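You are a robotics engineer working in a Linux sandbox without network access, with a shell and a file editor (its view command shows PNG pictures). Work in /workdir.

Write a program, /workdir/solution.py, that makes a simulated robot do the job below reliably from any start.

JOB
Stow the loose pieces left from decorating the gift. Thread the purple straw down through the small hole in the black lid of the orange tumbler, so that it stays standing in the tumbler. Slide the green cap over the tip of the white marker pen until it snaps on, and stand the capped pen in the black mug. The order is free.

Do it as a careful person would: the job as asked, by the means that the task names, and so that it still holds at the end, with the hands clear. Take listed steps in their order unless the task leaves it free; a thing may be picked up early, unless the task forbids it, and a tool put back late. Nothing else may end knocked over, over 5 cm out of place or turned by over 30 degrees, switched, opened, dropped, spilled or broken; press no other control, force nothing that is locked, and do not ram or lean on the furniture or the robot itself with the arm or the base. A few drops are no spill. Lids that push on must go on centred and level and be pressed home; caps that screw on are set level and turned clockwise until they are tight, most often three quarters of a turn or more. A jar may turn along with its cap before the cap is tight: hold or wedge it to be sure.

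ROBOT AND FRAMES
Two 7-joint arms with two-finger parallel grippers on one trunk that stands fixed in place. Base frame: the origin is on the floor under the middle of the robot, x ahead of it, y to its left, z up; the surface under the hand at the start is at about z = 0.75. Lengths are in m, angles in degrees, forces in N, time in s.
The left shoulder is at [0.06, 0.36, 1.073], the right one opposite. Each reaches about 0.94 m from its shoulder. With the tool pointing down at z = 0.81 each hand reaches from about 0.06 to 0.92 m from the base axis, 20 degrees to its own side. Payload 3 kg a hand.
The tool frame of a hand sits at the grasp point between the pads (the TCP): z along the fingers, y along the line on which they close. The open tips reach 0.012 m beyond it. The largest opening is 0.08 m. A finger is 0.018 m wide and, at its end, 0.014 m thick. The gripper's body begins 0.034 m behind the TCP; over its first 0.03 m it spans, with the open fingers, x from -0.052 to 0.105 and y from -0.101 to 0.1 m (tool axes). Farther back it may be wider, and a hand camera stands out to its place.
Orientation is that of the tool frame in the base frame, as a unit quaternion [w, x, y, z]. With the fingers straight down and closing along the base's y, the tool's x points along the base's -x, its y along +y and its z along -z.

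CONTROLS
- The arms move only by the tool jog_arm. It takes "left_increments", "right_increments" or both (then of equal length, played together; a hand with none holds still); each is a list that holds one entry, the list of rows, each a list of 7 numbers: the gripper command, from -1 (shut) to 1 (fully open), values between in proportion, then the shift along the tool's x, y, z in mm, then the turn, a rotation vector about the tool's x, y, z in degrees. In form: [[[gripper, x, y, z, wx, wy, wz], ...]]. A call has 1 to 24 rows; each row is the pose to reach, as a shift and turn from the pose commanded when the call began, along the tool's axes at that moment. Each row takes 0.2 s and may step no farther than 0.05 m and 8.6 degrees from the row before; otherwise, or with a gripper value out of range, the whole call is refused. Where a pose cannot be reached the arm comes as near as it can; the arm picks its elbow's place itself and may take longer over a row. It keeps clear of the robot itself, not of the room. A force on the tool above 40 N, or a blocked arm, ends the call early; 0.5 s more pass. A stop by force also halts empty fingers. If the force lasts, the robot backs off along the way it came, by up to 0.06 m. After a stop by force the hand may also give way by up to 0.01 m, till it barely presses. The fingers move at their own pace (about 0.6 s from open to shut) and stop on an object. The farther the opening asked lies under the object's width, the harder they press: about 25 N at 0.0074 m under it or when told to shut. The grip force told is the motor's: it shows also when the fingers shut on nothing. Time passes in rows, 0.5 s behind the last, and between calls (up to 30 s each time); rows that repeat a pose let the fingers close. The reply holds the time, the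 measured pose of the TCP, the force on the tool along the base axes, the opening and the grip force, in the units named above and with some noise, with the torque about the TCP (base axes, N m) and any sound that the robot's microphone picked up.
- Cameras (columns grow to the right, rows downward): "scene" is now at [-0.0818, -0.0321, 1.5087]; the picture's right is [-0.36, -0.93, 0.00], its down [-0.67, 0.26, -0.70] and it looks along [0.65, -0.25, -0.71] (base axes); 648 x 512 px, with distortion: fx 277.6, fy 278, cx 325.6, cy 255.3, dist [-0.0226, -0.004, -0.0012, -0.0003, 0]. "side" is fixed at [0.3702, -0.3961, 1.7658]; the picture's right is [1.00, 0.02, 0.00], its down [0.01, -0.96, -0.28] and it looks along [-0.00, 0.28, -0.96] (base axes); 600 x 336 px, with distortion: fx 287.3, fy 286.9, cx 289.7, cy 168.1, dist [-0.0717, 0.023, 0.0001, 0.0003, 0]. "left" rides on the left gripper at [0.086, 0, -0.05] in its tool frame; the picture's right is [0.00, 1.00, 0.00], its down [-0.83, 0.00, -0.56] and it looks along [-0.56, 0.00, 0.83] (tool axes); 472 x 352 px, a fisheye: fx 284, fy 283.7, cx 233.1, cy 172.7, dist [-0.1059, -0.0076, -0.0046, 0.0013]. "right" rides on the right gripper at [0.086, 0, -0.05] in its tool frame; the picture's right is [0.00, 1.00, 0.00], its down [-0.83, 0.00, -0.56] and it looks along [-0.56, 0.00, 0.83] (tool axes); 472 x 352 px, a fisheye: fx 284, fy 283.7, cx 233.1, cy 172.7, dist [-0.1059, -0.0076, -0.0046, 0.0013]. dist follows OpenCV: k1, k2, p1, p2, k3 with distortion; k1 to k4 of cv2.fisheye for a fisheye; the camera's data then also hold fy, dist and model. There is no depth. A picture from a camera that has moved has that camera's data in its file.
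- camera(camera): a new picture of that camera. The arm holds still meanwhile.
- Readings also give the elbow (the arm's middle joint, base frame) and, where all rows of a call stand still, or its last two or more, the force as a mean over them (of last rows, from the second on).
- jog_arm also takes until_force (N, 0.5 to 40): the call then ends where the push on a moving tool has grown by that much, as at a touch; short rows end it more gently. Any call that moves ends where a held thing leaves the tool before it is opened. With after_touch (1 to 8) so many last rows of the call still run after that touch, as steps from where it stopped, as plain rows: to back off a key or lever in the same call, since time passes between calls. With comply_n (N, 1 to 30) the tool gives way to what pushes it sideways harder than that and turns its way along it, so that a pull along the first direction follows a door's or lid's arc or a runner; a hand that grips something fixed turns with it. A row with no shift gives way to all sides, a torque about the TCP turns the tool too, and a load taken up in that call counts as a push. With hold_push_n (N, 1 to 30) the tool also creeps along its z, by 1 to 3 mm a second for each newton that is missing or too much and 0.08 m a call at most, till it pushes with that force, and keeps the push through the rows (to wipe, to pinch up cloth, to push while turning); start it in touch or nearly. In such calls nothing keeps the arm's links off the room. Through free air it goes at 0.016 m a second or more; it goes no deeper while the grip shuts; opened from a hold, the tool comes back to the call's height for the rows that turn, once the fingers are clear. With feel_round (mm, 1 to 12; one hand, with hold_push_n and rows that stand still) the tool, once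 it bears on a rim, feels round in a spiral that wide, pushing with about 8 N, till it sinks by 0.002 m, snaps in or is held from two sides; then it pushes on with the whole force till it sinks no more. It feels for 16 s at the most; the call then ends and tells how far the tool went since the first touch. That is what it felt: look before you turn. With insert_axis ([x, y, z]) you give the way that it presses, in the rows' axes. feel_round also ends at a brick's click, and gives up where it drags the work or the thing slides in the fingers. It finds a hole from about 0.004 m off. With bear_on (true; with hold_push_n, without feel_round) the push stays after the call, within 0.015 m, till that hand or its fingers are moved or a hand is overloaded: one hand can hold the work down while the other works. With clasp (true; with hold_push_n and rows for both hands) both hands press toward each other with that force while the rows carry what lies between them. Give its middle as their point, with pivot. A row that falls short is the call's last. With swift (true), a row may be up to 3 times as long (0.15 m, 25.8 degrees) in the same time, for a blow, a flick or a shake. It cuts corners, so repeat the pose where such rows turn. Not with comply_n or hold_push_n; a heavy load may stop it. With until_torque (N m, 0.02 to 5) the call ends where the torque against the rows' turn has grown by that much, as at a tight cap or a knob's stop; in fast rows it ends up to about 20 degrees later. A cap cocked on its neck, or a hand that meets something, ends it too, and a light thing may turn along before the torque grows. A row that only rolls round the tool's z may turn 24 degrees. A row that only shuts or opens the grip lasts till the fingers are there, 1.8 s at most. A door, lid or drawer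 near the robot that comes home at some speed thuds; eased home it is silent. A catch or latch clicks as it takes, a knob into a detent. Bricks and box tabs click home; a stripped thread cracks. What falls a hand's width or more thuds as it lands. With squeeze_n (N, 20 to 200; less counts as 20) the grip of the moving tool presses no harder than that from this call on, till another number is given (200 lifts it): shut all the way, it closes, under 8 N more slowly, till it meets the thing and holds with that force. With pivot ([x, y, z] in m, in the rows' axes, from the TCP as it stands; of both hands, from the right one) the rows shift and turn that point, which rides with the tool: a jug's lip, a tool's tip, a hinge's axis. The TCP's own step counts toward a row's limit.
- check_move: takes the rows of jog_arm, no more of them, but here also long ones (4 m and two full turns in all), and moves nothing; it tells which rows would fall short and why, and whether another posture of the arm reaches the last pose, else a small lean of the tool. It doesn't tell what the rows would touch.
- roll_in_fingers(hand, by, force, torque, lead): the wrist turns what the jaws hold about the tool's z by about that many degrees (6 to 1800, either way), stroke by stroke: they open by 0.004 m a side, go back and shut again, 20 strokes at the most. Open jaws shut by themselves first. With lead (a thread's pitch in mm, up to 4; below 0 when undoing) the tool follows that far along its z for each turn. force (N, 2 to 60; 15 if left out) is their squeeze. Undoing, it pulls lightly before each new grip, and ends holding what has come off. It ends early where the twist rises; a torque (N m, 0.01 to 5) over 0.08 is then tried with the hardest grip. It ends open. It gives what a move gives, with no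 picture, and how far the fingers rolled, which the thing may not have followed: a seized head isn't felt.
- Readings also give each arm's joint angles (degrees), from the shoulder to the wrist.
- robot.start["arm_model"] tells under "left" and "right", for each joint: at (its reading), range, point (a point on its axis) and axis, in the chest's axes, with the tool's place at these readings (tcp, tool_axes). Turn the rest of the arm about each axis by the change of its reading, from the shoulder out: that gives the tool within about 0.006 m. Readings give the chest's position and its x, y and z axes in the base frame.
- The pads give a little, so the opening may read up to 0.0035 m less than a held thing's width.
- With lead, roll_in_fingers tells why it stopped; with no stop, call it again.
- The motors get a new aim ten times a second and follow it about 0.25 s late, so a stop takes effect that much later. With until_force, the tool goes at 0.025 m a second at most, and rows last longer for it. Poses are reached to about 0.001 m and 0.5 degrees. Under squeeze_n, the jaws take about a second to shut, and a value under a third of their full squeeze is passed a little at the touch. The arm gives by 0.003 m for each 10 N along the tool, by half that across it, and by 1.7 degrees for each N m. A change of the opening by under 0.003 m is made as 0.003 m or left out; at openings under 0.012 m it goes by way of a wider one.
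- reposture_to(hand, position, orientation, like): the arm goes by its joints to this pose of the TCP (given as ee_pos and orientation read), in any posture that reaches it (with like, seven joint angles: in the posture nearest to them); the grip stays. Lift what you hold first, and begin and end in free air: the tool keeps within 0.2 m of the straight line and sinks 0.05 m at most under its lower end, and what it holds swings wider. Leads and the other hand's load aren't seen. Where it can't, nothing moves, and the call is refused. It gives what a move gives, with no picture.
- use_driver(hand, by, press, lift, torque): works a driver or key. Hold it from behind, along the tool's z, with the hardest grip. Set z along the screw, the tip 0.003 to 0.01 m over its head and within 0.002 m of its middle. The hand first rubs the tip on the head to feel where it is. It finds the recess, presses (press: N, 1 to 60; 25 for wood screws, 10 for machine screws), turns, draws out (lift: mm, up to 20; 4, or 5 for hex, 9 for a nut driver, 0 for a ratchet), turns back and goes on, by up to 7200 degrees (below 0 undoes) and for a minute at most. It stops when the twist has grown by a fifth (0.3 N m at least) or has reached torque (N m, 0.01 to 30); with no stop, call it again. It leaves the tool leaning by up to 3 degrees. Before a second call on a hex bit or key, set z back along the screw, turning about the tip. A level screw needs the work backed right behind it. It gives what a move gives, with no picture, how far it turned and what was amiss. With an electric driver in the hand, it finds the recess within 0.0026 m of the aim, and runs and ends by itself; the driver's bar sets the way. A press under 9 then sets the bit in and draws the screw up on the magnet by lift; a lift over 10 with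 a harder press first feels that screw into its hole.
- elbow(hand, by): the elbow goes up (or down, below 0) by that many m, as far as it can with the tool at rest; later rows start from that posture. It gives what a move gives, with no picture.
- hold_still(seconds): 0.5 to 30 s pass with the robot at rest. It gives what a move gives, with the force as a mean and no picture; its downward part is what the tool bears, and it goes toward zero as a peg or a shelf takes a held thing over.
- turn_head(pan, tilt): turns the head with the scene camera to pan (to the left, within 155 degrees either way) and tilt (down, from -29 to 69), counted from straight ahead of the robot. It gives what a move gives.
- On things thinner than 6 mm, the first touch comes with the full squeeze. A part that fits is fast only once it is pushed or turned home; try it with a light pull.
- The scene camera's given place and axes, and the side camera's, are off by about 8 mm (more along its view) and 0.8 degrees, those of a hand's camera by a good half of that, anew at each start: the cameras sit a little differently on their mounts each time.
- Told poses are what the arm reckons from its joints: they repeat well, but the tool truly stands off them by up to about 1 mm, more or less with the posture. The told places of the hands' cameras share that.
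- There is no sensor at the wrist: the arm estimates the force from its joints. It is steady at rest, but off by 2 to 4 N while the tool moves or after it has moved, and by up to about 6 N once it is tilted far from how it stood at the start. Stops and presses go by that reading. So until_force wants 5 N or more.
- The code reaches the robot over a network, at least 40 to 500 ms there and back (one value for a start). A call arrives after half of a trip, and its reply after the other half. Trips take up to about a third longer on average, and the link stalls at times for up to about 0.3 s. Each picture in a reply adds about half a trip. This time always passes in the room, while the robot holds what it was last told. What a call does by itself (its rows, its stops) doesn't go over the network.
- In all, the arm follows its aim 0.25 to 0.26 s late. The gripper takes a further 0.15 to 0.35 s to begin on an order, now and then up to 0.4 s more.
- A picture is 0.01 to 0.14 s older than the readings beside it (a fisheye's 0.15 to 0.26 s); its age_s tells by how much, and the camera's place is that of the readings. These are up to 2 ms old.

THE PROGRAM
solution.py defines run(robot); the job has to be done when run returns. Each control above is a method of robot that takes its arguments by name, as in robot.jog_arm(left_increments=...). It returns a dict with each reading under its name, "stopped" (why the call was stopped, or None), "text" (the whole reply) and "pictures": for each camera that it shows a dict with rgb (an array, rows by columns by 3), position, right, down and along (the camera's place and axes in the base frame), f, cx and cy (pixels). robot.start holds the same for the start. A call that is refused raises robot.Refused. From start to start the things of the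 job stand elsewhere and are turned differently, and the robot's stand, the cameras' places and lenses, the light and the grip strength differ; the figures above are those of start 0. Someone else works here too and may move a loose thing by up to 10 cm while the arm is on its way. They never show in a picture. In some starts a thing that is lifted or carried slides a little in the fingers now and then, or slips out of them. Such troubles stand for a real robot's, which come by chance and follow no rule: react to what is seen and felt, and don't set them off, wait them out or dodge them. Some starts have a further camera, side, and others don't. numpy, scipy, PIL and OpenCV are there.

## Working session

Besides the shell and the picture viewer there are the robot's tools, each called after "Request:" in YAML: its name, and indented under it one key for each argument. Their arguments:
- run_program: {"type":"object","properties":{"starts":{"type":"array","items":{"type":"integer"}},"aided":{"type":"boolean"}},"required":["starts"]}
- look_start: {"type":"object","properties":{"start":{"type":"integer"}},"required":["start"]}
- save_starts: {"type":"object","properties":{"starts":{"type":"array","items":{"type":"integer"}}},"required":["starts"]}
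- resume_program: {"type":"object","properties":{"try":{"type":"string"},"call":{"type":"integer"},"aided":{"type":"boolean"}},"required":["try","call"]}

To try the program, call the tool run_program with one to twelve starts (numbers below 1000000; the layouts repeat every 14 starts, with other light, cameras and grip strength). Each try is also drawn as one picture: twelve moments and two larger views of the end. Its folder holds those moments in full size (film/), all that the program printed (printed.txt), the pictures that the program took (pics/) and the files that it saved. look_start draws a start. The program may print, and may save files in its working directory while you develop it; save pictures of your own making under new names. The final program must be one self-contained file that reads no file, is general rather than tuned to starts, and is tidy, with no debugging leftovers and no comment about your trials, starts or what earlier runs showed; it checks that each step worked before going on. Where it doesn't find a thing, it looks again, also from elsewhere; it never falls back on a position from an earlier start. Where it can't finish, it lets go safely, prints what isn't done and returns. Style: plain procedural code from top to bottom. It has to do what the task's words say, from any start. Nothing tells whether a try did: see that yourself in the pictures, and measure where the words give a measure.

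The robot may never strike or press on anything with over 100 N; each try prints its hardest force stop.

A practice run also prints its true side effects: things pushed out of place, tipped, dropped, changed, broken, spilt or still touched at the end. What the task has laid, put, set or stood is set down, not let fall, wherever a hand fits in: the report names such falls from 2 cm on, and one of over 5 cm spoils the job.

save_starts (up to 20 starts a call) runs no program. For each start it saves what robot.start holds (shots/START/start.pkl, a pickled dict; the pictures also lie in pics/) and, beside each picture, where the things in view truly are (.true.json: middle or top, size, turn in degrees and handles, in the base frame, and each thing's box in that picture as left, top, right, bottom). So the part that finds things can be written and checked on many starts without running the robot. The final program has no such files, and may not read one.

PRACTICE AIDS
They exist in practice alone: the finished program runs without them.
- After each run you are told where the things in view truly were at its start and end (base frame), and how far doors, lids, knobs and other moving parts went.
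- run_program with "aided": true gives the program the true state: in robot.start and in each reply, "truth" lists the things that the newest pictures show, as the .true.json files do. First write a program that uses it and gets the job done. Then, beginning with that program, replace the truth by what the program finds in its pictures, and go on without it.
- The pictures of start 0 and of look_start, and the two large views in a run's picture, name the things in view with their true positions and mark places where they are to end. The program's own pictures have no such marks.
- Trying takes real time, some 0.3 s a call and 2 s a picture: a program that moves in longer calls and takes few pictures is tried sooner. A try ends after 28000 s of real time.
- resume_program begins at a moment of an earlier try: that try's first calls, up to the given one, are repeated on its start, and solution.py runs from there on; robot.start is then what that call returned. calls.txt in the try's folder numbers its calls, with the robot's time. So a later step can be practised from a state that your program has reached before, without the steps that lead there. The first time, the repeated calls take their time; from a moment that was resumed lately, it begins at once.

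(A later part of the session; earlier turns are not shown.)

```bash
cd /workdir && cat > lg.sh <<'E'
#!/bin/bash
# lg.sh run : notes only
grep -v '^  #\|^  check' runs/$1/log.txt | sed "s/array(//g; s/np.float64//g; s/'name': //g; s/'play.*'shares'/ sh/" | cut -c1-${2:-230}
E
chmod +x lg.sh; ./lg.sh 009_start3; echo; ./lg.sh 009_start2; grep -n -B8 -m1 Setback runs/009_start2/log.txt | cut -c1-250
```

```text
grasp cap left 12 24 [0.4154 0.2085 0.788 ] 180.0 0.0 [3.5 3.3 3.2 1.5 1.3 1.2 4.  3.8 6.7 2.  1.8 0.2 0.  0.2 0.3 0.5 0.7 0.8 4.3 4.7 7.9 3.3 3.2 1.8]
closer [ 0.0004  0.0008 -0.    ] [0.925]
grasp pen right 3 7 [0.4005 0.1558 0.7626] 91.16138431386122 0.9282170827164594 [ 3.4 18.7  1.4  0.9  1.1  2.1  3.9]
closer [-0.0012 -0.0002 -0.0001] [0.9325]
held left {'cap', 'origin': [ 0.0013, -0.0003, -0.0105]), 'axis': [-0.0598,  0.0003,  0.9982])} [0.8478 0.    ]
held right {'pen', 'origin': [-0.0347, -0.0002,  0.0025]), 'axis': [ 1.    , -0.0053,  0.001 ])} [0.6091 0.6339]
room 0.02112088042022059
held left {'cap', 'origin': [ 0.001 , -0.0005, -0.0102]), 'axis': [-0.0429, -0.0101,  0.999 ])} [0.8251 0.1087]
held right {'pen', 'origin': [-0.035 , -0.0003,  0.0019]), 'axis': [ 1.    , -0.005 ,  0.0055])} [0.4636 0.5992]
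mouth ((0.12261810490960173), (0.0012771772800942685))
held left {'cap', 'origin': [ 0.0004, -0.0006, -0.0105]), 'axis': [-0.0311, -0.006 ,  0.9995])} [0.8462 0.3043]
held right {'pen', 'origin': [-0.0344, -0.0003,  0.0017]), 'axis': [ 1.    , -0.0049,  0.0072])} [0.4078 0.4976]
mouth ((0.11099463585443844), (0.0002755837379194085))
pushed ((0.08886309789520784), (5.71082069709295e-05))
mug {'mug', 'origin': [0.5672, 0.2549, 0.845 ]), 'axis': [0., 0., 1.]), 'play': ([0.564 , 0.253 , 0.8445]), [[1., 0., 0.],
       [0., 1., 0.],
       [0., 0., 1.]]), [0.008, 0.008, 0.0005, 0.001, 0.001, 0.08]), 'shares': [0.8212]), 'rating': (0.6846108316138627)} {'capped pen', 'origin': [-0.0003,  0.0006, -0.0096]), 'axis': [-0.0041, -0.0063,  1.    ])} [0.6414]
tail [0.5675 0.2547 0.7583] stopped in row 23 (left hand): the force on the tool changed by as much as was asked; the commanded pose now lies on the row's line, as far along as the tool got
in mug [np.float32(1.0), np.float32(1.0)]
grasp straw right 0 2 [ 0.4112 -0.3124  0.762 ] 135.552433948668 0.5108950804361228 [ 0.5 28.5]
closer [-0.0005 -0.0006  0.    ] [1.]
straw [ 0.4464 -0.0528  0.9535] [-0.0008  0.0073  1.    ] [0.6389 0.6389] lid [ 0.449  -0.0497  0.9266] [0.8201 0.9722] 0.9722222222222222
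straw [ 0.4487 -0.0494  0.9357] [0.0004 0.0034 1.    ] [0.75   0.7361] lid [ 0.4486 -0.0501  0.9266] [0.9722 0.8421] 0.9541479994853338
tip [-0.      0.0003  0.0036]
passes 0.0005418571536589809 [-0.0005 -0.0001 -0.0001] [0.7778] [0.8512]
passes 6.993867167862198e-05 [-0.0004 -0.0002 -0.0001] [0.6111] [0.8301]
bottom [ 0.4487 -0.0502  0.7543] 0.7470084363316696
in tumbler [np.float32(0.7360915), np.float32(0.740382)]

grasp cap left 12 24 [0.4171 0.2594 0.788 ] 180.0 0.0 [5.  3.3 1.7 4.5 7.3 4.2 5.5 5.3 3.7 3.5 3.3 0.2 0.  1.7 0.3 3.5 8.2 3.8 5.6 6.1 5.  7.9 9.3 4.8]
closer [-0.0003 -0.0001  0.    ] [0.913]
grasp pen right 3 7 [0.3998 0.2064 0.7626] 91.17560312150012 0.9772556718939046 [ 3.4 26.1  1.4  1.   1.2  2.2  3.9]
closer [-0.0003 -0.0004 -0.0001] [0.9321]
Setback: the right hand was stopped (stopped in row 6 (right hand): the force on the tool changed by as much as was asked; the commanded pose now lies on the row's line, as far along as the tool got)
grasp pen right 3 7 [0.4011 0.2058 0.7626] 90.90914911433846 0.9801606359188395 [3.4 3.2 1.4 1.  1.2 2.2 3.9]
closer [-0.0013 -0.     -0.    ] [0.9368]
Setback: the right hand was stopped (stopped in row 6 (right hand): the force on the tool changed by as much as was asked; the commanded pose now lies on the row's line, as far along as the tool got)
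grasp pen right 3 7 [0.4003 0.2056 0.7626] 90.56982049275659 0.987856673748833 [3.4 3.1 2.6 1.  1.2 2.2 3.9]
closer [-0.0008  0.     -0.0001] [0.9296]
Setback: the right hand was stopped (stopped in row 6 (right hand): the force on the tool changed by as much as was asked; the commanded pose now lies on the row's line, as far along as the tool got)
Not done: the capped pen is not in the mug
lay {'cap', 'origin': [-0.    ,  0.    , -0.0087]), 'axis': [-0.,  0.,  1.])} [0.43   0.45   0.7883] 180.0 0.4002900854420457
grasp straw right 81 2 [ 0.3702 -0.2634  0.762 ] -106.89092750122155 6.751936813648745 [31.   2.2]
closer [0.0006 0.0019 0.    ] [0.8611]
lay {'straw', 'origin': [-0.1149,  0.    ,  0.0089]), 'axis': [ 1.    ,  0.    , -0.0012])} [ 0.43  -0.25   0.762] -90.00000000000001 0.43890589819692666
grasp straw right 0 2 [ 0.4301 -0.3459  0.762 ] -90.33630554240779 1.5 [1.5 6.5]
closer [ 0.0004  0.0005 -0.    ] [1.]
straw [0.4494 0.0071 0.957 ] [ 0.004  -0.0399  0.9992] [0.5556 0.5694] lid [ 0.4491 -0.0001  0.9272] [0.8633 0.9178] 0.8695637935145795
straw [0.4485 0.0017 0.9363] [ 0.0008 -0.0066  1.    ] [0.6893 0.6667] lid [ 0.4489 -0.0002  0.9272] [0.9722 0.8594] 0.9051742901404699
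tip [0.     0.0006 0.0038]
passes 0.0003721390743388918 [ 0.0003 -0.0007  0.0001] [0.6788] [0.8517]
passes -0.00043151375847184074 [ 0.0003 -0.0007  0.0001] [0.5677] [0.9089]
bottom [ 0.4492 -0.0004  0.7545] 0.7515084727033361
in tumbler [np.float32(0.7309433), np.float32(0.738142)]
25-  check every row is in reach
26-grasp pen right 3 7 [0.3998 0.2064 0.7626] 91.17560312150012 0.9772556718939046 [ 3.4 26.1  1.4  1.   1.2  2.2  3.9]
27-  #22 45.3 r 14 [0.3989, 0.2067, 0.9902] F [0.1, -0.1, -0.2] gap 0.0363 [114  53 -75  95  53  75 119]  
28-  #23 47.4 r 7 [0.3995, 0.206, 0.8476] F [0.4, 0.0, -0.6] gap 0.0363 [110  61 -63  97  61  64 115]  
29-  #24 camera right idx 26 [('traw', [0.37, -0.263, 0.754], 73.0, 0), (' pen', [0.399, 0.229, 0.758], 1.0, 90), (' cap', [0.41, 0.528, 1.012], -90.0, 0)]
30-closer [-0.0003 -0.0004 -0.0001] [0.9321]
31-  #25 49.1 r 3 [0.3989, 0.2064, 0.8074] F [0.5, 0.2, -0.8] gap 0.0363 [108  65 -60  96  64  61 114]  
32-  #26 51.0 r 9 [0.3994, 0.207, 0.7916] F [-0.7, -0.3, 0.3] gap 0.0363 [107  66 -59  96  65  59 114] {'until_force': 8} {'stopped': 'stopped in row 6 (right hand): the force on the tool changed'}
33:Setback: the right hand was stopped (stopped in row 6 (right hand): the force on the tool changed by as much as was asked; the commanded pose now lies on the row's line, as far along as the tool got)
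```

View /workdir/runs/009_start3/film.png

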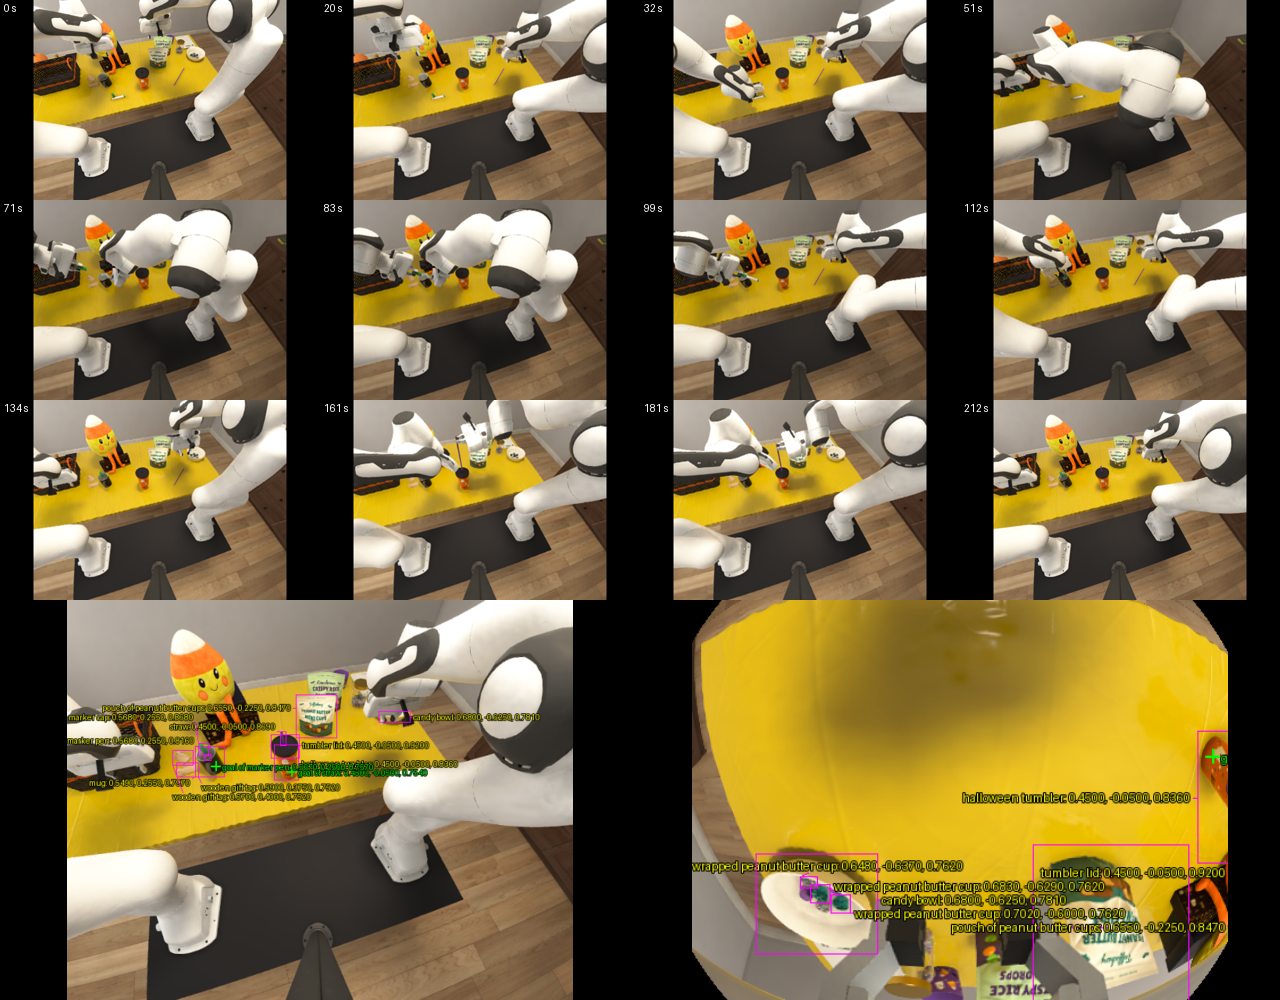

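```bash
cd /workdir && cat build.sh && wc -l src/*.py && cat src/10_head.py src/20_geometry.py src/30_motion.py
```

```text
#!/bin/bash
cd /workdir; cat src/[1-9]*.py src/dev.py "$@" > solution.py && python3 -c "import solution"
   43 src/10_head.py
   56 src/20_geometry.py
  123 src/30_motion.py
  221 src/40_vision.py
  111 src/50_search.py
  224 src/60_grasp.py
  185 src/70_pen.py
  104 src/80_straw.py
   82 src/90_run.py
   87 src/collect.py
   34 src/dev.py
   12 src/s_survey.py
 1282 total
"""Caps the marker pen and stands it in the mug, then threads the straw into the tumbler."""

import cv2
import numpy as np
from scipy.ndimage import map_coordinates
from scipy.spatial.transform import Rotation

UP = np.array([0.0, 0.0, 1.0])
TABLE = 0.75
TRAVEL_HEIGHT = TABLE + 0.24
MUG_RIM = TABLE + 0.095
MUG_FLOOR = TABLE + 0.007
LID_TOP = TABLE + 0.177
TUMBLER_FLOOR = TABLE + 0.004

HANDS = ("left", "right")
SIDE = {"left": 1, "right": -1}
OTHER = {"left": "right", "right": "left"}
SHOULDER = {hand: np.array([0.06, 0.36 * SIDE[hand], 1.073]) for hand in HANDS}
CAMERA_PLACE = np.array([0.086, 0.0, -0.051])
CAMERA_ELEVATION = 55.7

# A shape is a row of cylinders along one axis: (from, to, radius, colour).
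CAP_LENGTH, PEN_SHOULDER, PEN_NECK, PEN_TIP, CAPPED_LENGTH, STRAW_LENGTH = 0.047, 0.0873, 0.1082, 0.1177, 0.1345, 0.23
SHAPES = {
    "pen": [(0.0, 0.004, 0.0084, "white"), (0.004, 0.0135, 0.0086, "green"), (0.0135, PEN_SHOULDER, 0.0084, "white"),
            (PEN_SHOULDER, PEN_NECK, 0.0055, "white"), (PEN_NECK, PEN_TIP, 0.0022, "green")],
    "cap": [(0.0, CAP_LENGTH, 0.0087, "green")],
    "capped pen": [(0.0, CAP_LENGTH, 0.0087, "green"), (CAP_LENGTH, 0.121, 0.0084, "white"),
                   (0.121, 0.1305, 0.0086, "green"), (0.1305, CAPPED_LENGTH, 0.0084, "white")],
    "straw": [(0.0, STRAW_LENGTH, 0.004, "purple")],
    "lid": [(-0.014, -0.0007, 0.049, "black")],
    "mug": [(-0.001, 0.0, 0.0385, "white")],
}

# Where the fingers take each thing, counted along its shape: the left hand end on, the right hand across.
CAP_GRIP = 0.009
GRIP = {"pen": 0.0355, "cap": 0.037, "capped pen": 0.058, "straw": 0.209}
SLANT = np.array([0.0, 1.0, 1.0]) / np.sqrt(2)
DETOUR = 6.0
TRIES = 3

state = {}


# ---------------------------------------------------------------- geometry

def unit(vector):
    vector = np.asarray(vector, float)
    return vector / np.maximum(np.linalg.norm(vector, axis=-1, keepdims=True), 1e-12)


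def heading(degrees):
    """The level unit vector that points this many degrees to the left of straight ahead."""
    angle = np.radians(degrees)
    return np.stack([np.cos(angle), np.sin(angle), np.zeros_like(angle)], axis=-1)


def bearing(vector):
    return float(np.degrees(np.arctan2(vector[1], vector[0])))


def angle_between(a, b):
    return float(np.degrees(np.arccos(np.clip(unit(a) @ unit(b), -1, 1))))


def across(vector, axis):
    """The part of the vector that is square to the axis."""
    return vector - (vector @ axis) * axis


def turn_matrix(rotation_vector):
    return Rotation.from_rotvec(rotation_vector).as_matrix()


def turn_onto(a, b):
    """The shortest rotation that takes direction a to direction b."""
    return turn_matrix(unit(np.cross(a, b)) * np.radians(angle_between(a, b)))


def frame_of(z, x):
    """Tool axes as columns, with the fingers along z and the camera's side toward x."""
    z = unit(z)
    x = unit(across(np.asarray(x, float), z))
    return np.column_stack([x, np.cross(z, x), z])


def down_frame(yaw, pitch=0.0):
    """Fingers down, the camera's side toward yaw and raised by pitch."""
    lean = np.radians(pitch)
    return frame_of(heading(yaw) * np.sin(lean) - UP * np.cos(lean), heading(yaw))


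def viewing_pose(target, eye):
    """The tool pose that puts the hand's camera at eye, aimed at target."""
    view = target - eye
    elevation = np.degrees(np.arctan2(-view[2], np.hypot(view[0], view[1])))
    frame = down_frame(bearing(-view), elevation - CAMERA_ELEVATION)
    return eye - frame @ CAMERA_PLACE, frame


# ------------------------------------------------------------------ motion

def tool_pose(hand):
    reading = state["reading"]
    w, x, y, z = reading[hand + "_orientation"]
    return np.array(reading[hand + "_ee_pos"], float), Rotation.from_quat([x, y, z, w]).as_matrix()


def finger_gap(hand):
    return state["reading"][hand + "_finger_gap"]


def last_joint(hand):
    return state["reading"][hand + "_joint angles"][6]


def wrist_yaw(hand, position, frame, joint=None):
    """Splits a frame into a lean and a yaw, the yaw counted the way that the last joint can turn."""
    lean = turn_onto(-UP, frame[:, 2])
    side = SIDE[hand]
    arm = bearing(position - SHOULDER[hand])
    if joint is None:
        middle = 180 + side * (max(side * arm, -30) - 45)
    else:
        middle = 180 + arm + side * joint
    yaw = middle + (bearing(lean.T @ frame[:, 0]) - middle + 180) % 360 - 180
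    return Rotation.from_matrix(lean).as_rotvec(), yaw


def path_between(hand, start, goal, step, joint=None):
    """Poses along the straight line from start to goal, close enough together for single rows."""
    lean_0, yaw_0 = wrist_yaw(hand, *start, joint)
    lean_1, yaw_1 = wrist_yaw(hand, *goal)
    turn = np.hypot(np.degrees(np.linalg.norm(lean_1 - lean_0)), yaw_1 - yaw_0)
    if turn > 180 and angle_between(start[1][:, 0], goal[1][:, 0]) < 25 and np.linalg.norm(lean_1 - lean_0) < 0.4:
        yaw_1 = yaw_0 + (yaw_1 - yaw_0 + 180) % 360 - 180
        turn = np.hypot(np.degrees(np.linalg.norm(lean_1 - lean_0)), yaw_1 - yaw_0)
    count = int(np.ceil(max(np.linalg.norm(goal[0] - start[0]) / step, turn / 7.5, 1)))
    return [(start[0] + share * (goal[0] - start[0]),
             turn_matrix(lean_0 + share * (lean_1 - lean_0)) @ down_frame(yaw_0 + share * (yaw_1 - yaw_0)))
            for share in np.arange(1, count + 1) / count]


def rows_for(hand, poses):
    position, frame = state["aim"][hand]
    return [[float(value) for value in (state["grip"][hand], *(1000 * frame.T @ (p - position)),
                                        *Rotation.from_matrix(frame.T @ f).as_rotvec(degrees=True))]
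            for p, f in poses]


def jog(robot, hand, poses, **options):
    """One call of jog_arm. Keeps track of the commanded pose and returns why the call stopped, if it did."""
    reply = robot.jog_arm(**{hand + "_increments": [rows_for(hand, poses)]}, **options)
    state["reading"] = reply
    state["heard"] += str(reply.get("heard", ""))
    stopped = reply["stopped"] or ("out of reach" if "out of reach" in reply["text"] else None)
    reached = tool_pose(hand)
    slant = np.degrees(Rotation.from_matrix(reached[1].T @ poses[-1][1]).magnitude())
    on_course = np.linalg.norm(reached[0] - poses[-1][0]) < 0.003 and slant < 1.5
    state["aim"][hand] = poses[-1] if on_course and not stopped else reached
    return stopped


def glide(robot, hand, position, frame=None, step=0.04, **options):
    """Moves the TCP in a straight line and lets it settle. Returns why it stopped, if it did."""
    goal = (np.asarray(position, float), state["aim"][hand][1] if frame is None else frame)
    for _ in range(8):
        poses = path_between(hand, state["aim"][hand], goal, step, last_joint(hand)) + [goal]
        stopped = jog(robot, hand, poses[:24], **options)
        if stopped or len(poses) <= 24:
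            return stopped
    return "no way found"


def expect(condition, trouble):
    if not condition:
        raise RuntimeError(trouble)


def move(robot, hand, position, frame=None, step=0.04, **options):
    """A glide that has to get through."""
    stopped = glide(robot, hand, position, frame, step, **options)
    expect(not stopped, f"the {hand} hand was stopped ({stopped})")


def rise(robot, hand, height=TRAVEL_HEIGHT):
    position = state["aim"][hand][0]
    if position[2] < height - 0.03:
        move(robot, hand, [position[0], position[1], height], step=0.025)


def back_off(robot, hand, distance):
    """Draws the hand back along its fingers."""
    position, frame = state["aim"][hand]
    move(robot, hand, position - distance * frame[:, 2], step=0.012)


def in_reach(robot, hand, position, frame):
    """Whether the hand can get above this pose and then straight down to it."""
    above = (np.array([position[0], position[1], TRAVEL_HEIGHT]), frame)
    way = path_between(hand, state["aim"][hand], above, 0.04, last_joint(hand))[3::4] + [above, (position, frame)]
    return "fall short" not in robot.check_move(**{hand + "_increments": [rows_for(hand, way)]})["text"]


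def set_gap(robot, hand, gap):
    """Opens the fingers to this width; 0 shuts them on whatever lies between."""
    state["grip"][hand] = gap / 0.04 - 1
    jog(robot, hand, [state["aim"][hand]] * 3)


def holding(hand):
    return state["grip"][hand] == -1 and finger_gap(hand) > 0.002


def park(robot, hand, clear_of=0.0):
    """Takes the hand to its own side, well away from the work at this y."""
    y = SIDE[hand] * max(0.42, SIDE[hand] * clear_of + 0.3)
    place = np.array([0.41, y, TRAVEL_HEIGHT + (0.04 if holding(hand) and abs(y) > 0.5 else 0)])
    if np.linalg.norm(state["aim"][hand][0] - place) > 0.03:
        rise(robot, hand)
        move(robot, hand, place, down_frame(180))
```

```bash
cd /workdir && cat src/40_vision.py src/50_search.py
```

```text
# ------------------------------------------------------------------ vision

def ramp(value, low, high):
    return np.clip((value - low) / (high - low), 0, 1)


def colour_maps(rgb):
    """For each colour, how much every pixel looks like it, from 0 to 1."""
    red, green, blue = np.moveaxis(cv2.GaussianBlur(rgb, (0, 0), 0.7), 2, 0)
    bright = np.maximum(np.maximum(red, green), blue)
    least = np.minimum(np.minimum(red, green), blue)
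    scale = bright + 15
    hue = green / (red + 1)
    yellow = ramp((np.minimum(red, green) - blue) / scale, 0.25, 0.45) * ramp(hue, 0.58, 0.7) * ramp(hue, 1.2, 1.05)
    return {"bare": np.maximum(yellow * ramp(bright, 40, 70), ramp(least, 215, 240)),
            "finger": 1 - yellow,
            "green": ramp((green - red) / scale, 0.0, 0.25) * ramp((green - blue) / scale, 0.03, 0.2),
            "purple": ramp((np.minimum(red, blue) - green) / (scale + 25), -0.02, 0.16),
            "orange": ramp((red - blue) / scale, 0.5, 0.7) * ramp(hue, 0.68, 0.56) * ramp(bright, 60, 100),
            "white": ramp((bright - least) / scale, 0.6, 0.35) * ramp(bright, 45, 80) * ramp(hue, 1.25, 1.1),
            "black": ramp(bright, 130, 70) * ramp(bright - least, 75, 45)}


def shot_of(picture):
    rgb = picture["rgb"].astype(np.float32)
    return {"place": np.array(picture["position"], float),
            "axes": np.column_stack([picture["right"], picture["down"], picture["along"]]),
            "focal": np.array([picture["f"], picture["fy"]]), "centre": np.array([picture["cx"], picture["cy"]]),
            "bend": np.r_[picture["dist"][::-1], 1.0], "rgb": rgb, **colour_maps(rgb)}


def project(shot, points):
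    """Column and row of each point in the fisheye picture; far outside it for what the lens can't see."""
    local = (points - shot["place"]) @ shot["axes"]
    radius = np.hypot(local[..., 0], local[..., 1]) + 1e-12
    angle = np.arctan2(radius, local[..., 2])
    pixels = local[..., :2] * (angle * np.polyval(shot["bend"], angle ** 2) / radius)[..., None]
    return np.where((angle < 1.0)[..., None], pixels * shot["focal"] + shot["centre"], -100.0)


def sample(image, pixels):
    return map_coordinates(image, [pixels[..., 1], pixels[..., 0]], order=1)


def colour_at(shot, colour, points):
    return sample(shot[colour], project(shot, points))


def pixel_size(shot, points):
    return np.linalg.norm(points - shot["place"], axis=-1, keepdims=True) / shot["focal"][0]


def likeness(shot, shape, origins, axes, on_table=False):
    """How well the picture shows the shape in each of these poses, from 0 to 1."""
    view = unit(origins + axes * (shape[0][0] + shape[-1][1]) / 2 - shot["place"])
    side = unit(np.cross(axes, view))[:, None]
    margin = 0.002 + 2 * pixel_size(shot, origins)
    scores = []
    for start, end, radius, colour in shape:
        if end - start > 0.005:
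            count = int(np.clip((end - start) / 0.006, 1, 12))
            line = origins[:, None] + np.linspace(start, end, 2 * count + 1)[1::2, None] * axes[:, None]
            flanks = line + np.array([1, -1])[:, None, None, None] * side * (radius + margin[:, None])
            apart = colour_at(shot, "bare", flanks) if on_table else 1 - colour_at(shot, colour, flanks)
            scores.append(np.mean(colour_at(shot, colour, line) * (0.2 + 0.4 * apart.sum(axis=0)), axis=1))
    score = (np.mean(scores, axis=0) + np.min(scores, axis=0)) / 2
    slant = np.abs(np.sum(axes * view, axis=-1, keepdims=True))
    for way, level, (_, _, radius, colour) in ((-1, shape[0][0], shape[0]), (1, shape[-1][1], shape[-1])):
        beyond = level + way * (radius * slant + margin) / np.sqrt(1.01 - slant ** 2)
        score = score * (1 - 0.25 * colour_at(shot, colour, origins + axes * beyond))
    return score


def outline(shot, shape, origin, axis):
    """Points on the shape's edges as the camera sees it, with their outward directions and inner colours."""
    eye = shot["place"] - origin
    toward = unit(across(eye, axis))
    side = np.cross(axis, toward)
    radii = [0.0] + [piece[2] for piece in shape] + [0.0]
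    points, outward, colours = [], [], []
    for index, (start, end, radius, colour) in enumerate(shape):
        near = min(radius / (eye @ toward), 0.9)
        count = int(min((end - start) / 0.003, 30))
        for sign in (1, -1):
            normal = near * toward + sign * np.sqrt(1 - near ** 2) * side
            points.append(origin + np.linspace(start, end, count + 2)[1:-1, None] * axis + radius * normal)
            outward.append(np.tile(normal, (count, 1)))
            colours += [colour] * count
        for way, level, neighbour in ((-1, start, radii[index]), (1, end, radii[index + 2])):
            step = neighbour < radius - 0.001
            if step or (colour == "green" and neighbour < radius + 0.001):
                half = np.linspace(np.arcsin(neighbour / radius) + 0.15 if step else 0.15, 1.1 + 5 * radius, int(2 + 300 * radius))
                turns = np.r_[-half, half][:, None]
                face_seen = step and way * (eye @ axis - level) > 0
                spokes = np.sin(turns) * side + np.cos(turns) * (-toward if face_seen else toward)
                rim = origin + level * axis + radius * spokes
                normal = unit(np.cross(np.cross(axis, spokes), rim - shot["place"]))
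                points.append(rim)
                outward.append(normal * np.sign(normal @ (way * axis))[:, None])
                colours += [colour] * len(rim)
    return np.vstack(points), np.vstack(outward), np.array(colours)


def find_edges(shot, points, outward, colours, reach):
    """Looks up to reach pixels to either side for where each colour ends. Gives the planes of sight and weights."""
    size = pixel_size(shot, points)
    steps = np.arange(-reach - 3, reach + 3.1, 0.5)
    pixels = project(shot, points[:, None] + (outward * size)[:, None] * steps[:, None])
    member = np.zeros(pixels.shape[:2])
    for colour in set(colours):
        member[colours == colour] = sample(shot[colour], pixels[colours == colour])
    rgb = np.stack([sample(shot["rgb"][..., channel], pixels) for channel in range(3)], axis=-1)
    height, width = shot["rgb"].shape[:2]
    inside = np.all((pixels > 0) & (pixels < [width - 1, height - 1]), axis=-1)
    ending = np.clip(member[:, :-10] - member[:, 10:], 0, 1) * inside[:, :-10] * inside[:, 10:]
    slope = np.linalg.norm(rgb[:, 7:-3] - rgb[:, 3:-7], axis=-1)
    steps = steps[5:-5]
    best = np.argmax(ending * np.sqrt(slope) / (1 + (steps / (2 * reach)) ** 2), axis=1)
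    close = np.abs(steps - steps[best, None]) < 1.6
    mass = np.clip(slope * close - 0.5 * np.max(slope * close, axis=1, keepdims=True), 0, None) + 1e-9 * close
    rays = unit(points + outward * size * (mass @ steps / mass.sum(axis=1))[:, None] - shot["place"])
    planes = unit(outward - np.sum(outward * rays, axis=1, keepdims=True) * rays) / size
    return planes @ shot["axes"], ramp(ending[np.arange(len(best)), best], 0.25, 0.6)


def fit(edges_of, spread, reaches):
    """Adjusts numbers, which are 0 give or take spread, till the edges that they imply lie on those in the pictures.

    edges_of(numbers) lists (shot, points, outward, colours). Gives the numbers and, for each entry, the share
    of its points that found their edge."""
    spread = np.asarray(spread, float)
    numbers = np.zeros(len(spread))

    def misfit(trial):
        return np.concatenate([np.sum((points - shot["place"]) @ shot["axes"] * planes, axis=1)
                               for (shot, points, _, _), (planes, _) in zip(edges_of(trial), marks)])

    for reach in reaches:
        marks = [find_edges(*edges, reach) for edges in edges_of(numbers)]
        trust = np.concatenate([weights for _, weights in marks])
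        slopes = np.column_stack([(misfit(numbers + nudge) - misfit(numbers - nudge)) * 50 for nudge in np.diag(spread / 100)])
        errors, change = misfit(numbers), np.zeros(len(spread))
        for tolerance in np.geomspace(reach, max(reach / 6, 0.6), 8):
            weighted = slopes.T * trust / (1 + ((errors + slopes @ change) / tolerance) ** 2) ** 2
            change = -np.linalg.solve(weighted @ slopes + 2 * np.eye(len(spread)), weighted @ errors + 2 * numbers / spread)
        numbers = numbers + change * spread
    agree = trust * (np.abs(misfit(numbers)) < 1.5)
    return numbers, [part.mean() for part in np.split(agree, np.cumsum([len(weights) for _, weights in marks])[:-1])]


def remounted(shot, numbers):
    """The shot with its camera shifted and turned along its own axes."""
    return {**shot, "place": shot["place"] + shot["axes"] @ numbers[:3], "axes": shot["axes"] @ turn_matrix(numbers[3:])}


def refine(shots, things, reaches=(16, 8, 4, 3)):
    """Fits things to the edges in the shots. Each thing tells its play: a pivot, axes and how far it may be off.

    The things come back in their new poses, with the share of their outline that each shot bears out."""
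    def posed(numbers):
        for thing, own in zip(things, numbers.reshape(-1, 6)):
            pivot, frame, _ = thing["play"]
            turn = turn_matrix(frame @ own[3:])
            yield {**thing, "origin": pivot + frame @ own[:3] + turn @ (thing["origin"] - pivot), "axis": turn @ thing["axis"]}

    def edges_of(numbers):
        cameras = [remounted(shot, own) for shot, own in zip(shots, numbers.reshape(-1, 6)[len(things):])]
        return [(shot, *outline(shot, SHAPES[thing["name"]], thing["origin"], thing["axis"]))
                for thing in posed(numbers) for shot in cameras]

    slack = [0.001] * 3 + [0.004] * 3 if len(shots) > 1 else [1e-5] * 6
    numbers, shares = fit(edges_of, np.concatenate([thing["play"][2] for thing in things] + [slack] * len(shots)), reaches)
    return [{**thing, "shares": own} for thing, own in zip(posed(numbers), np.reshape(shares, (len(things), -1)))]


def point_on(thing, distance):
    return thing["origin"] + distance * thing["axis"]


def middle_of(thing):
    shape = SHAPES[thing["name"]]
    return point_on(thing, (shape[0][0] + shape[-1][1]) / 2)


def on_table(thing):
    """The thing with the play of one that can only slide and turn on the table."""
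    return {**thing, "play": (middle_of(thing), np.eye(3), [0.008, 0.008, 0.0005, 0.001, 0.001, 0.08])}


def look(robot, hand):
    shot = remounted(shot_of(robot.camera(camera=hand)["pictures"][hand]), state["mount"][hand])
    state["shots"] = state["shots"][-11:] + [shot]
    return shot


def finger_outline(hand):
    """Points on the front, outer and slanting edges of both fingers, as outline gives them."""
    position, frame = tool_pose(hand)
    points, outward = [], []
    for start, end in (((0.001, 0.009), (0.014, 0.0094)), ((0.0149, 0.0075), (0.015, -0.005)),
                       ((0.0177, -0.0085), (0.0262, -0.0215))):
        y, z = np.linspace(start, end, 10).T
        for side in (1, -1):
            points.append(np.column_stack([np.full(10, 0.009), side * (finger_gap(hand) / 2 + y), z]))
            outward.append(np.tile(unit([0, side * (start[1] - end[1]), end[0] - start[0]]), (10, 1)))
    return position + np.vstack(points) @ frame.T, np.vstack(outward) @ frame.T, np.full(60, "finger")


def calibrate(robot, hand):
    """Finds how the hand's camera sits on its mount from where it sees the fingers against the cloth."""
    best = (0.0, np.zeros(6))
    for x, y in ((0.34, 0.42), (0.38, 0.32), (0.35, 0.52)):
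        move(robot, hand, [x, SIDE[hand] * y, TRAVEL_HEIGHT], down_frame(180, 33))
        shot, edges = look(robot, hand), finger_outline(hand)
        numbers, (share,) = fit(lambda own: [(remounted(shot, own), *edges)], [0.005] * 3 + [0.007] * 3, (30, 15, 6, 3, 3))
        best = max(best, (share, numbers), key=lambda entry: entry[0])
        if share > 0.75:
            break
    state["mount"][hand] = best[1]


# --------------------------------------------- finding things on the table

def level_grid(height):
    x, y = np.meshgrid(np.arange(0.15, 0.85, 0.003), np.arange(-0.8, 0.8, 0.003))
    return np.stack([x, y, np.full_like(x, height)], axis=-1)


def seeds_for(shot, height, colour, window):
    """Level grid points in patches of the colour that are small beside the window and have bare cloth near."""
    grid = level_grid(height)
    pixels = project(shot, grid)
    own, bare = sample(shot[colour], pixels), sample(shot["bare"], pixels)
    size = (int(window / 0.003),) * 2
    return grid[(own > 0.4) & (cv2.blur(own, size) < 0.45) & (cv2.blur(bare, size) > 0.15)]


def rod_guesses(shot, name):
    """Scores, origins and axes for a rod that lies on the table, and for a cap also as it stands on its mouth."""
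    shape = SHAPES[name]
    start, end, radius, colour = next(piece for piece in shape if piece[3] != "white")
    middle = (start + end) / 2
    seeds = seeds_for(shot, TABLE + radius, colour, 0.06)
    origins = [seeds - middle * axis for axis in heading(np.arange(0.0, 360, 3))]
    axes = [np.tile(axis, (len(seeds), 1)) for axis in heading(np.arange(0.0, 360, 3))]
    if name == "cap":
        origins.append(seeds_for(shot, TABLE + middle, colour, 0.06) + middle * UP)
        axes.append(np.tile(-UP, (len(origins[-1]), 1)))
    scores = [likeness(shot, shape, *poses, on_table=True) for poses in zip(origins, axes)]
    return np.concatenate(scores), np.vstack(origins), np.vstack(axes)


def ring(shot, colour, centres, radius, drop=0.0):
    """The colour at 24 places round each centre."""
    return colour_at(shot, colour, centres[:, None] + radius * heading(np.arange(0.0, 360, 15)) - drop * UP)


def mug_guesses(shot):
    """The mug's mouth is a white disc with a black wall or handle beside it."""
    centres = seeds_for(shot, MUG_RIM, "white", 0.2)
    inside = np.minimum(ring(shot, "white", centres, 0.02).mean(axis=1), ring(shot, "white", centres, 0.033).mean(axis=1))
    outside = (ring(shot, "white", centres, 0.044) * (1 - ring(shot, "black", centres, 0.044))).mean(axis=1)
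    black = np.maximum(ring(shot, "black", centres, 0.055, 0.02), ring(shot, "black", centres, 0.039, 0.03))
    return inside * (1 - outside) * (0.3 + 0.7 * np.sort(black, axis=1)[:, -1]), centres, np.tile(UP, (len(centres), 1))


def lid_guesses(shot):
    """The tumbler's lid is a black disc with orange below it."""
    centres = seeds_for(shot, LID_TOP, "black", 0.2)
    inside = np.minimum(ring(shot, "black", centres, 0.025).mean(axis=1), ring(shot, "black", centres, 0.044).mean(axis=1))
    outside = np.minimum(ring(shot, "black", centres, 0.055), ring(shot, "black", centres, 0.055, 0.014)).mean(axis=1)
    orange = ramp(ring(shot, "orange", centres, 0.03, 0.1).mean(axis=1), 0, 0.25)
    return inside * (1 - outside) * (0.6 + 0.4 * orange), centres, np.tile(UP, (len(centres), 1))


def spot(shot, name):
    """The best match for the named thing in a shot, rated from 0 to 1 by its colours and its outline."""
    scores, origins, axes = mug_guesses(shot) if name == "mug" else lid_guesses(shot) if name == "lid" else rod_guesses(shot, name)
    middles = middle_of({"name": name, "origin": origins, "axis": axes})
    best = {"name": name, "rating": 0.0}
    for _ in range(4):
        if scores.max(initial=0) <= max(best["rating"], 0.25):
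            break
        index = scores.argmax()
        thing, = refine([shot], [on_table({"name": name, "origin": origins[index], "axis": axes[index]})], (8, 4, 3))
        best = max(best, {**thing, "rating": scores[index] * thing["shares"][0]}, key=lambda match: match["rating"])
        scores = scores * ((np.linalg.norm(middles - middles[index], axis=1) > 0.03) | (axes[:, 2] != axes[index, 2]))
    return best


def hover(robot, hand, target, height=0.33):
    """Looks down on a place with one hand's camera, after the other hand has made room."""
    park(robot, OTHER[hand], target[1])
    rise(robot, hand)
    eye = np.array([np.clip(target[0] - 0.06, 0.3, 0.43), target[1], TABLE + height])
    move(robot, hand, *viewing_pose(np.array([max(target[0], eye[0] + 0.03), target[1], TABLE]), eye))
    return look(robot, hand)


def survey(robot):
    """A first look from high up, for where each thing roughly is and where the table begins."""
    shots = []
    for hand in HANDS:
        eye = np.array([0.36, 0.2 * SIDE[hand], TABLE + 0.47])
        move(robot, hand, *viewing_pose(eye + [0.14, 0, -0.47], eye))
        shots.append(look(robot, hand))
    for name in ("cap", "pen", "mug", "straw", "lid"):
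        match = max((spot(shot, name) for shot in shots), key=lambda found: found["rating"])
        if match["rating"] > 0.3:
            state["seen"][name] = middle_of(match)
    grid = level_grid(TABLE)
    state["edge"] = np.percentile(grid[sum(colour_at(shot, "bare", grid) for shot in shots) > 0.9][:, 0], 1)


def find(robot, hand, name):
    """Looks where the thing was last seen, then all over the table, till a view from close above shows it."""
    height, aside = {"lid": (0.47, [0.05, 0.15]), "mug": (0.36, [0, 0.09])}.get(name, (0.33, [0, 0]))
    last = state["seen"].get(name, np.array([0.42, 0.25 * SIDE[hand], TABLE]))[:2]
    sweep = [np.array([x, y]) for x in (0.36, 0.6) for y in (-0.55, -0.3, -0.05, 0.2, 0.45)]
    for place in [last, last + [0.08, 0.1]] + sorted(sweep, key=lambda other: np.linalg.norm(other - last)):
        for _ in range(2):
            looker = hand if SIDE[hand] * place[1] > -0.33 else OTHER[hand]
            match = spot(hover(robot, looker, place + aside, height), name)
            if match["rating"] < 0.3:
                break
            if match["rating"] > 0.5 and np.linalg.norm(middle_of(match)[:2] - place) < 0.1:
                state["seen"][name] = middle_of(match)
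                return match
            place = middle_of(match)[:2]
    raise RuntimeError(f"the {name} is nowhere to be seen")
```

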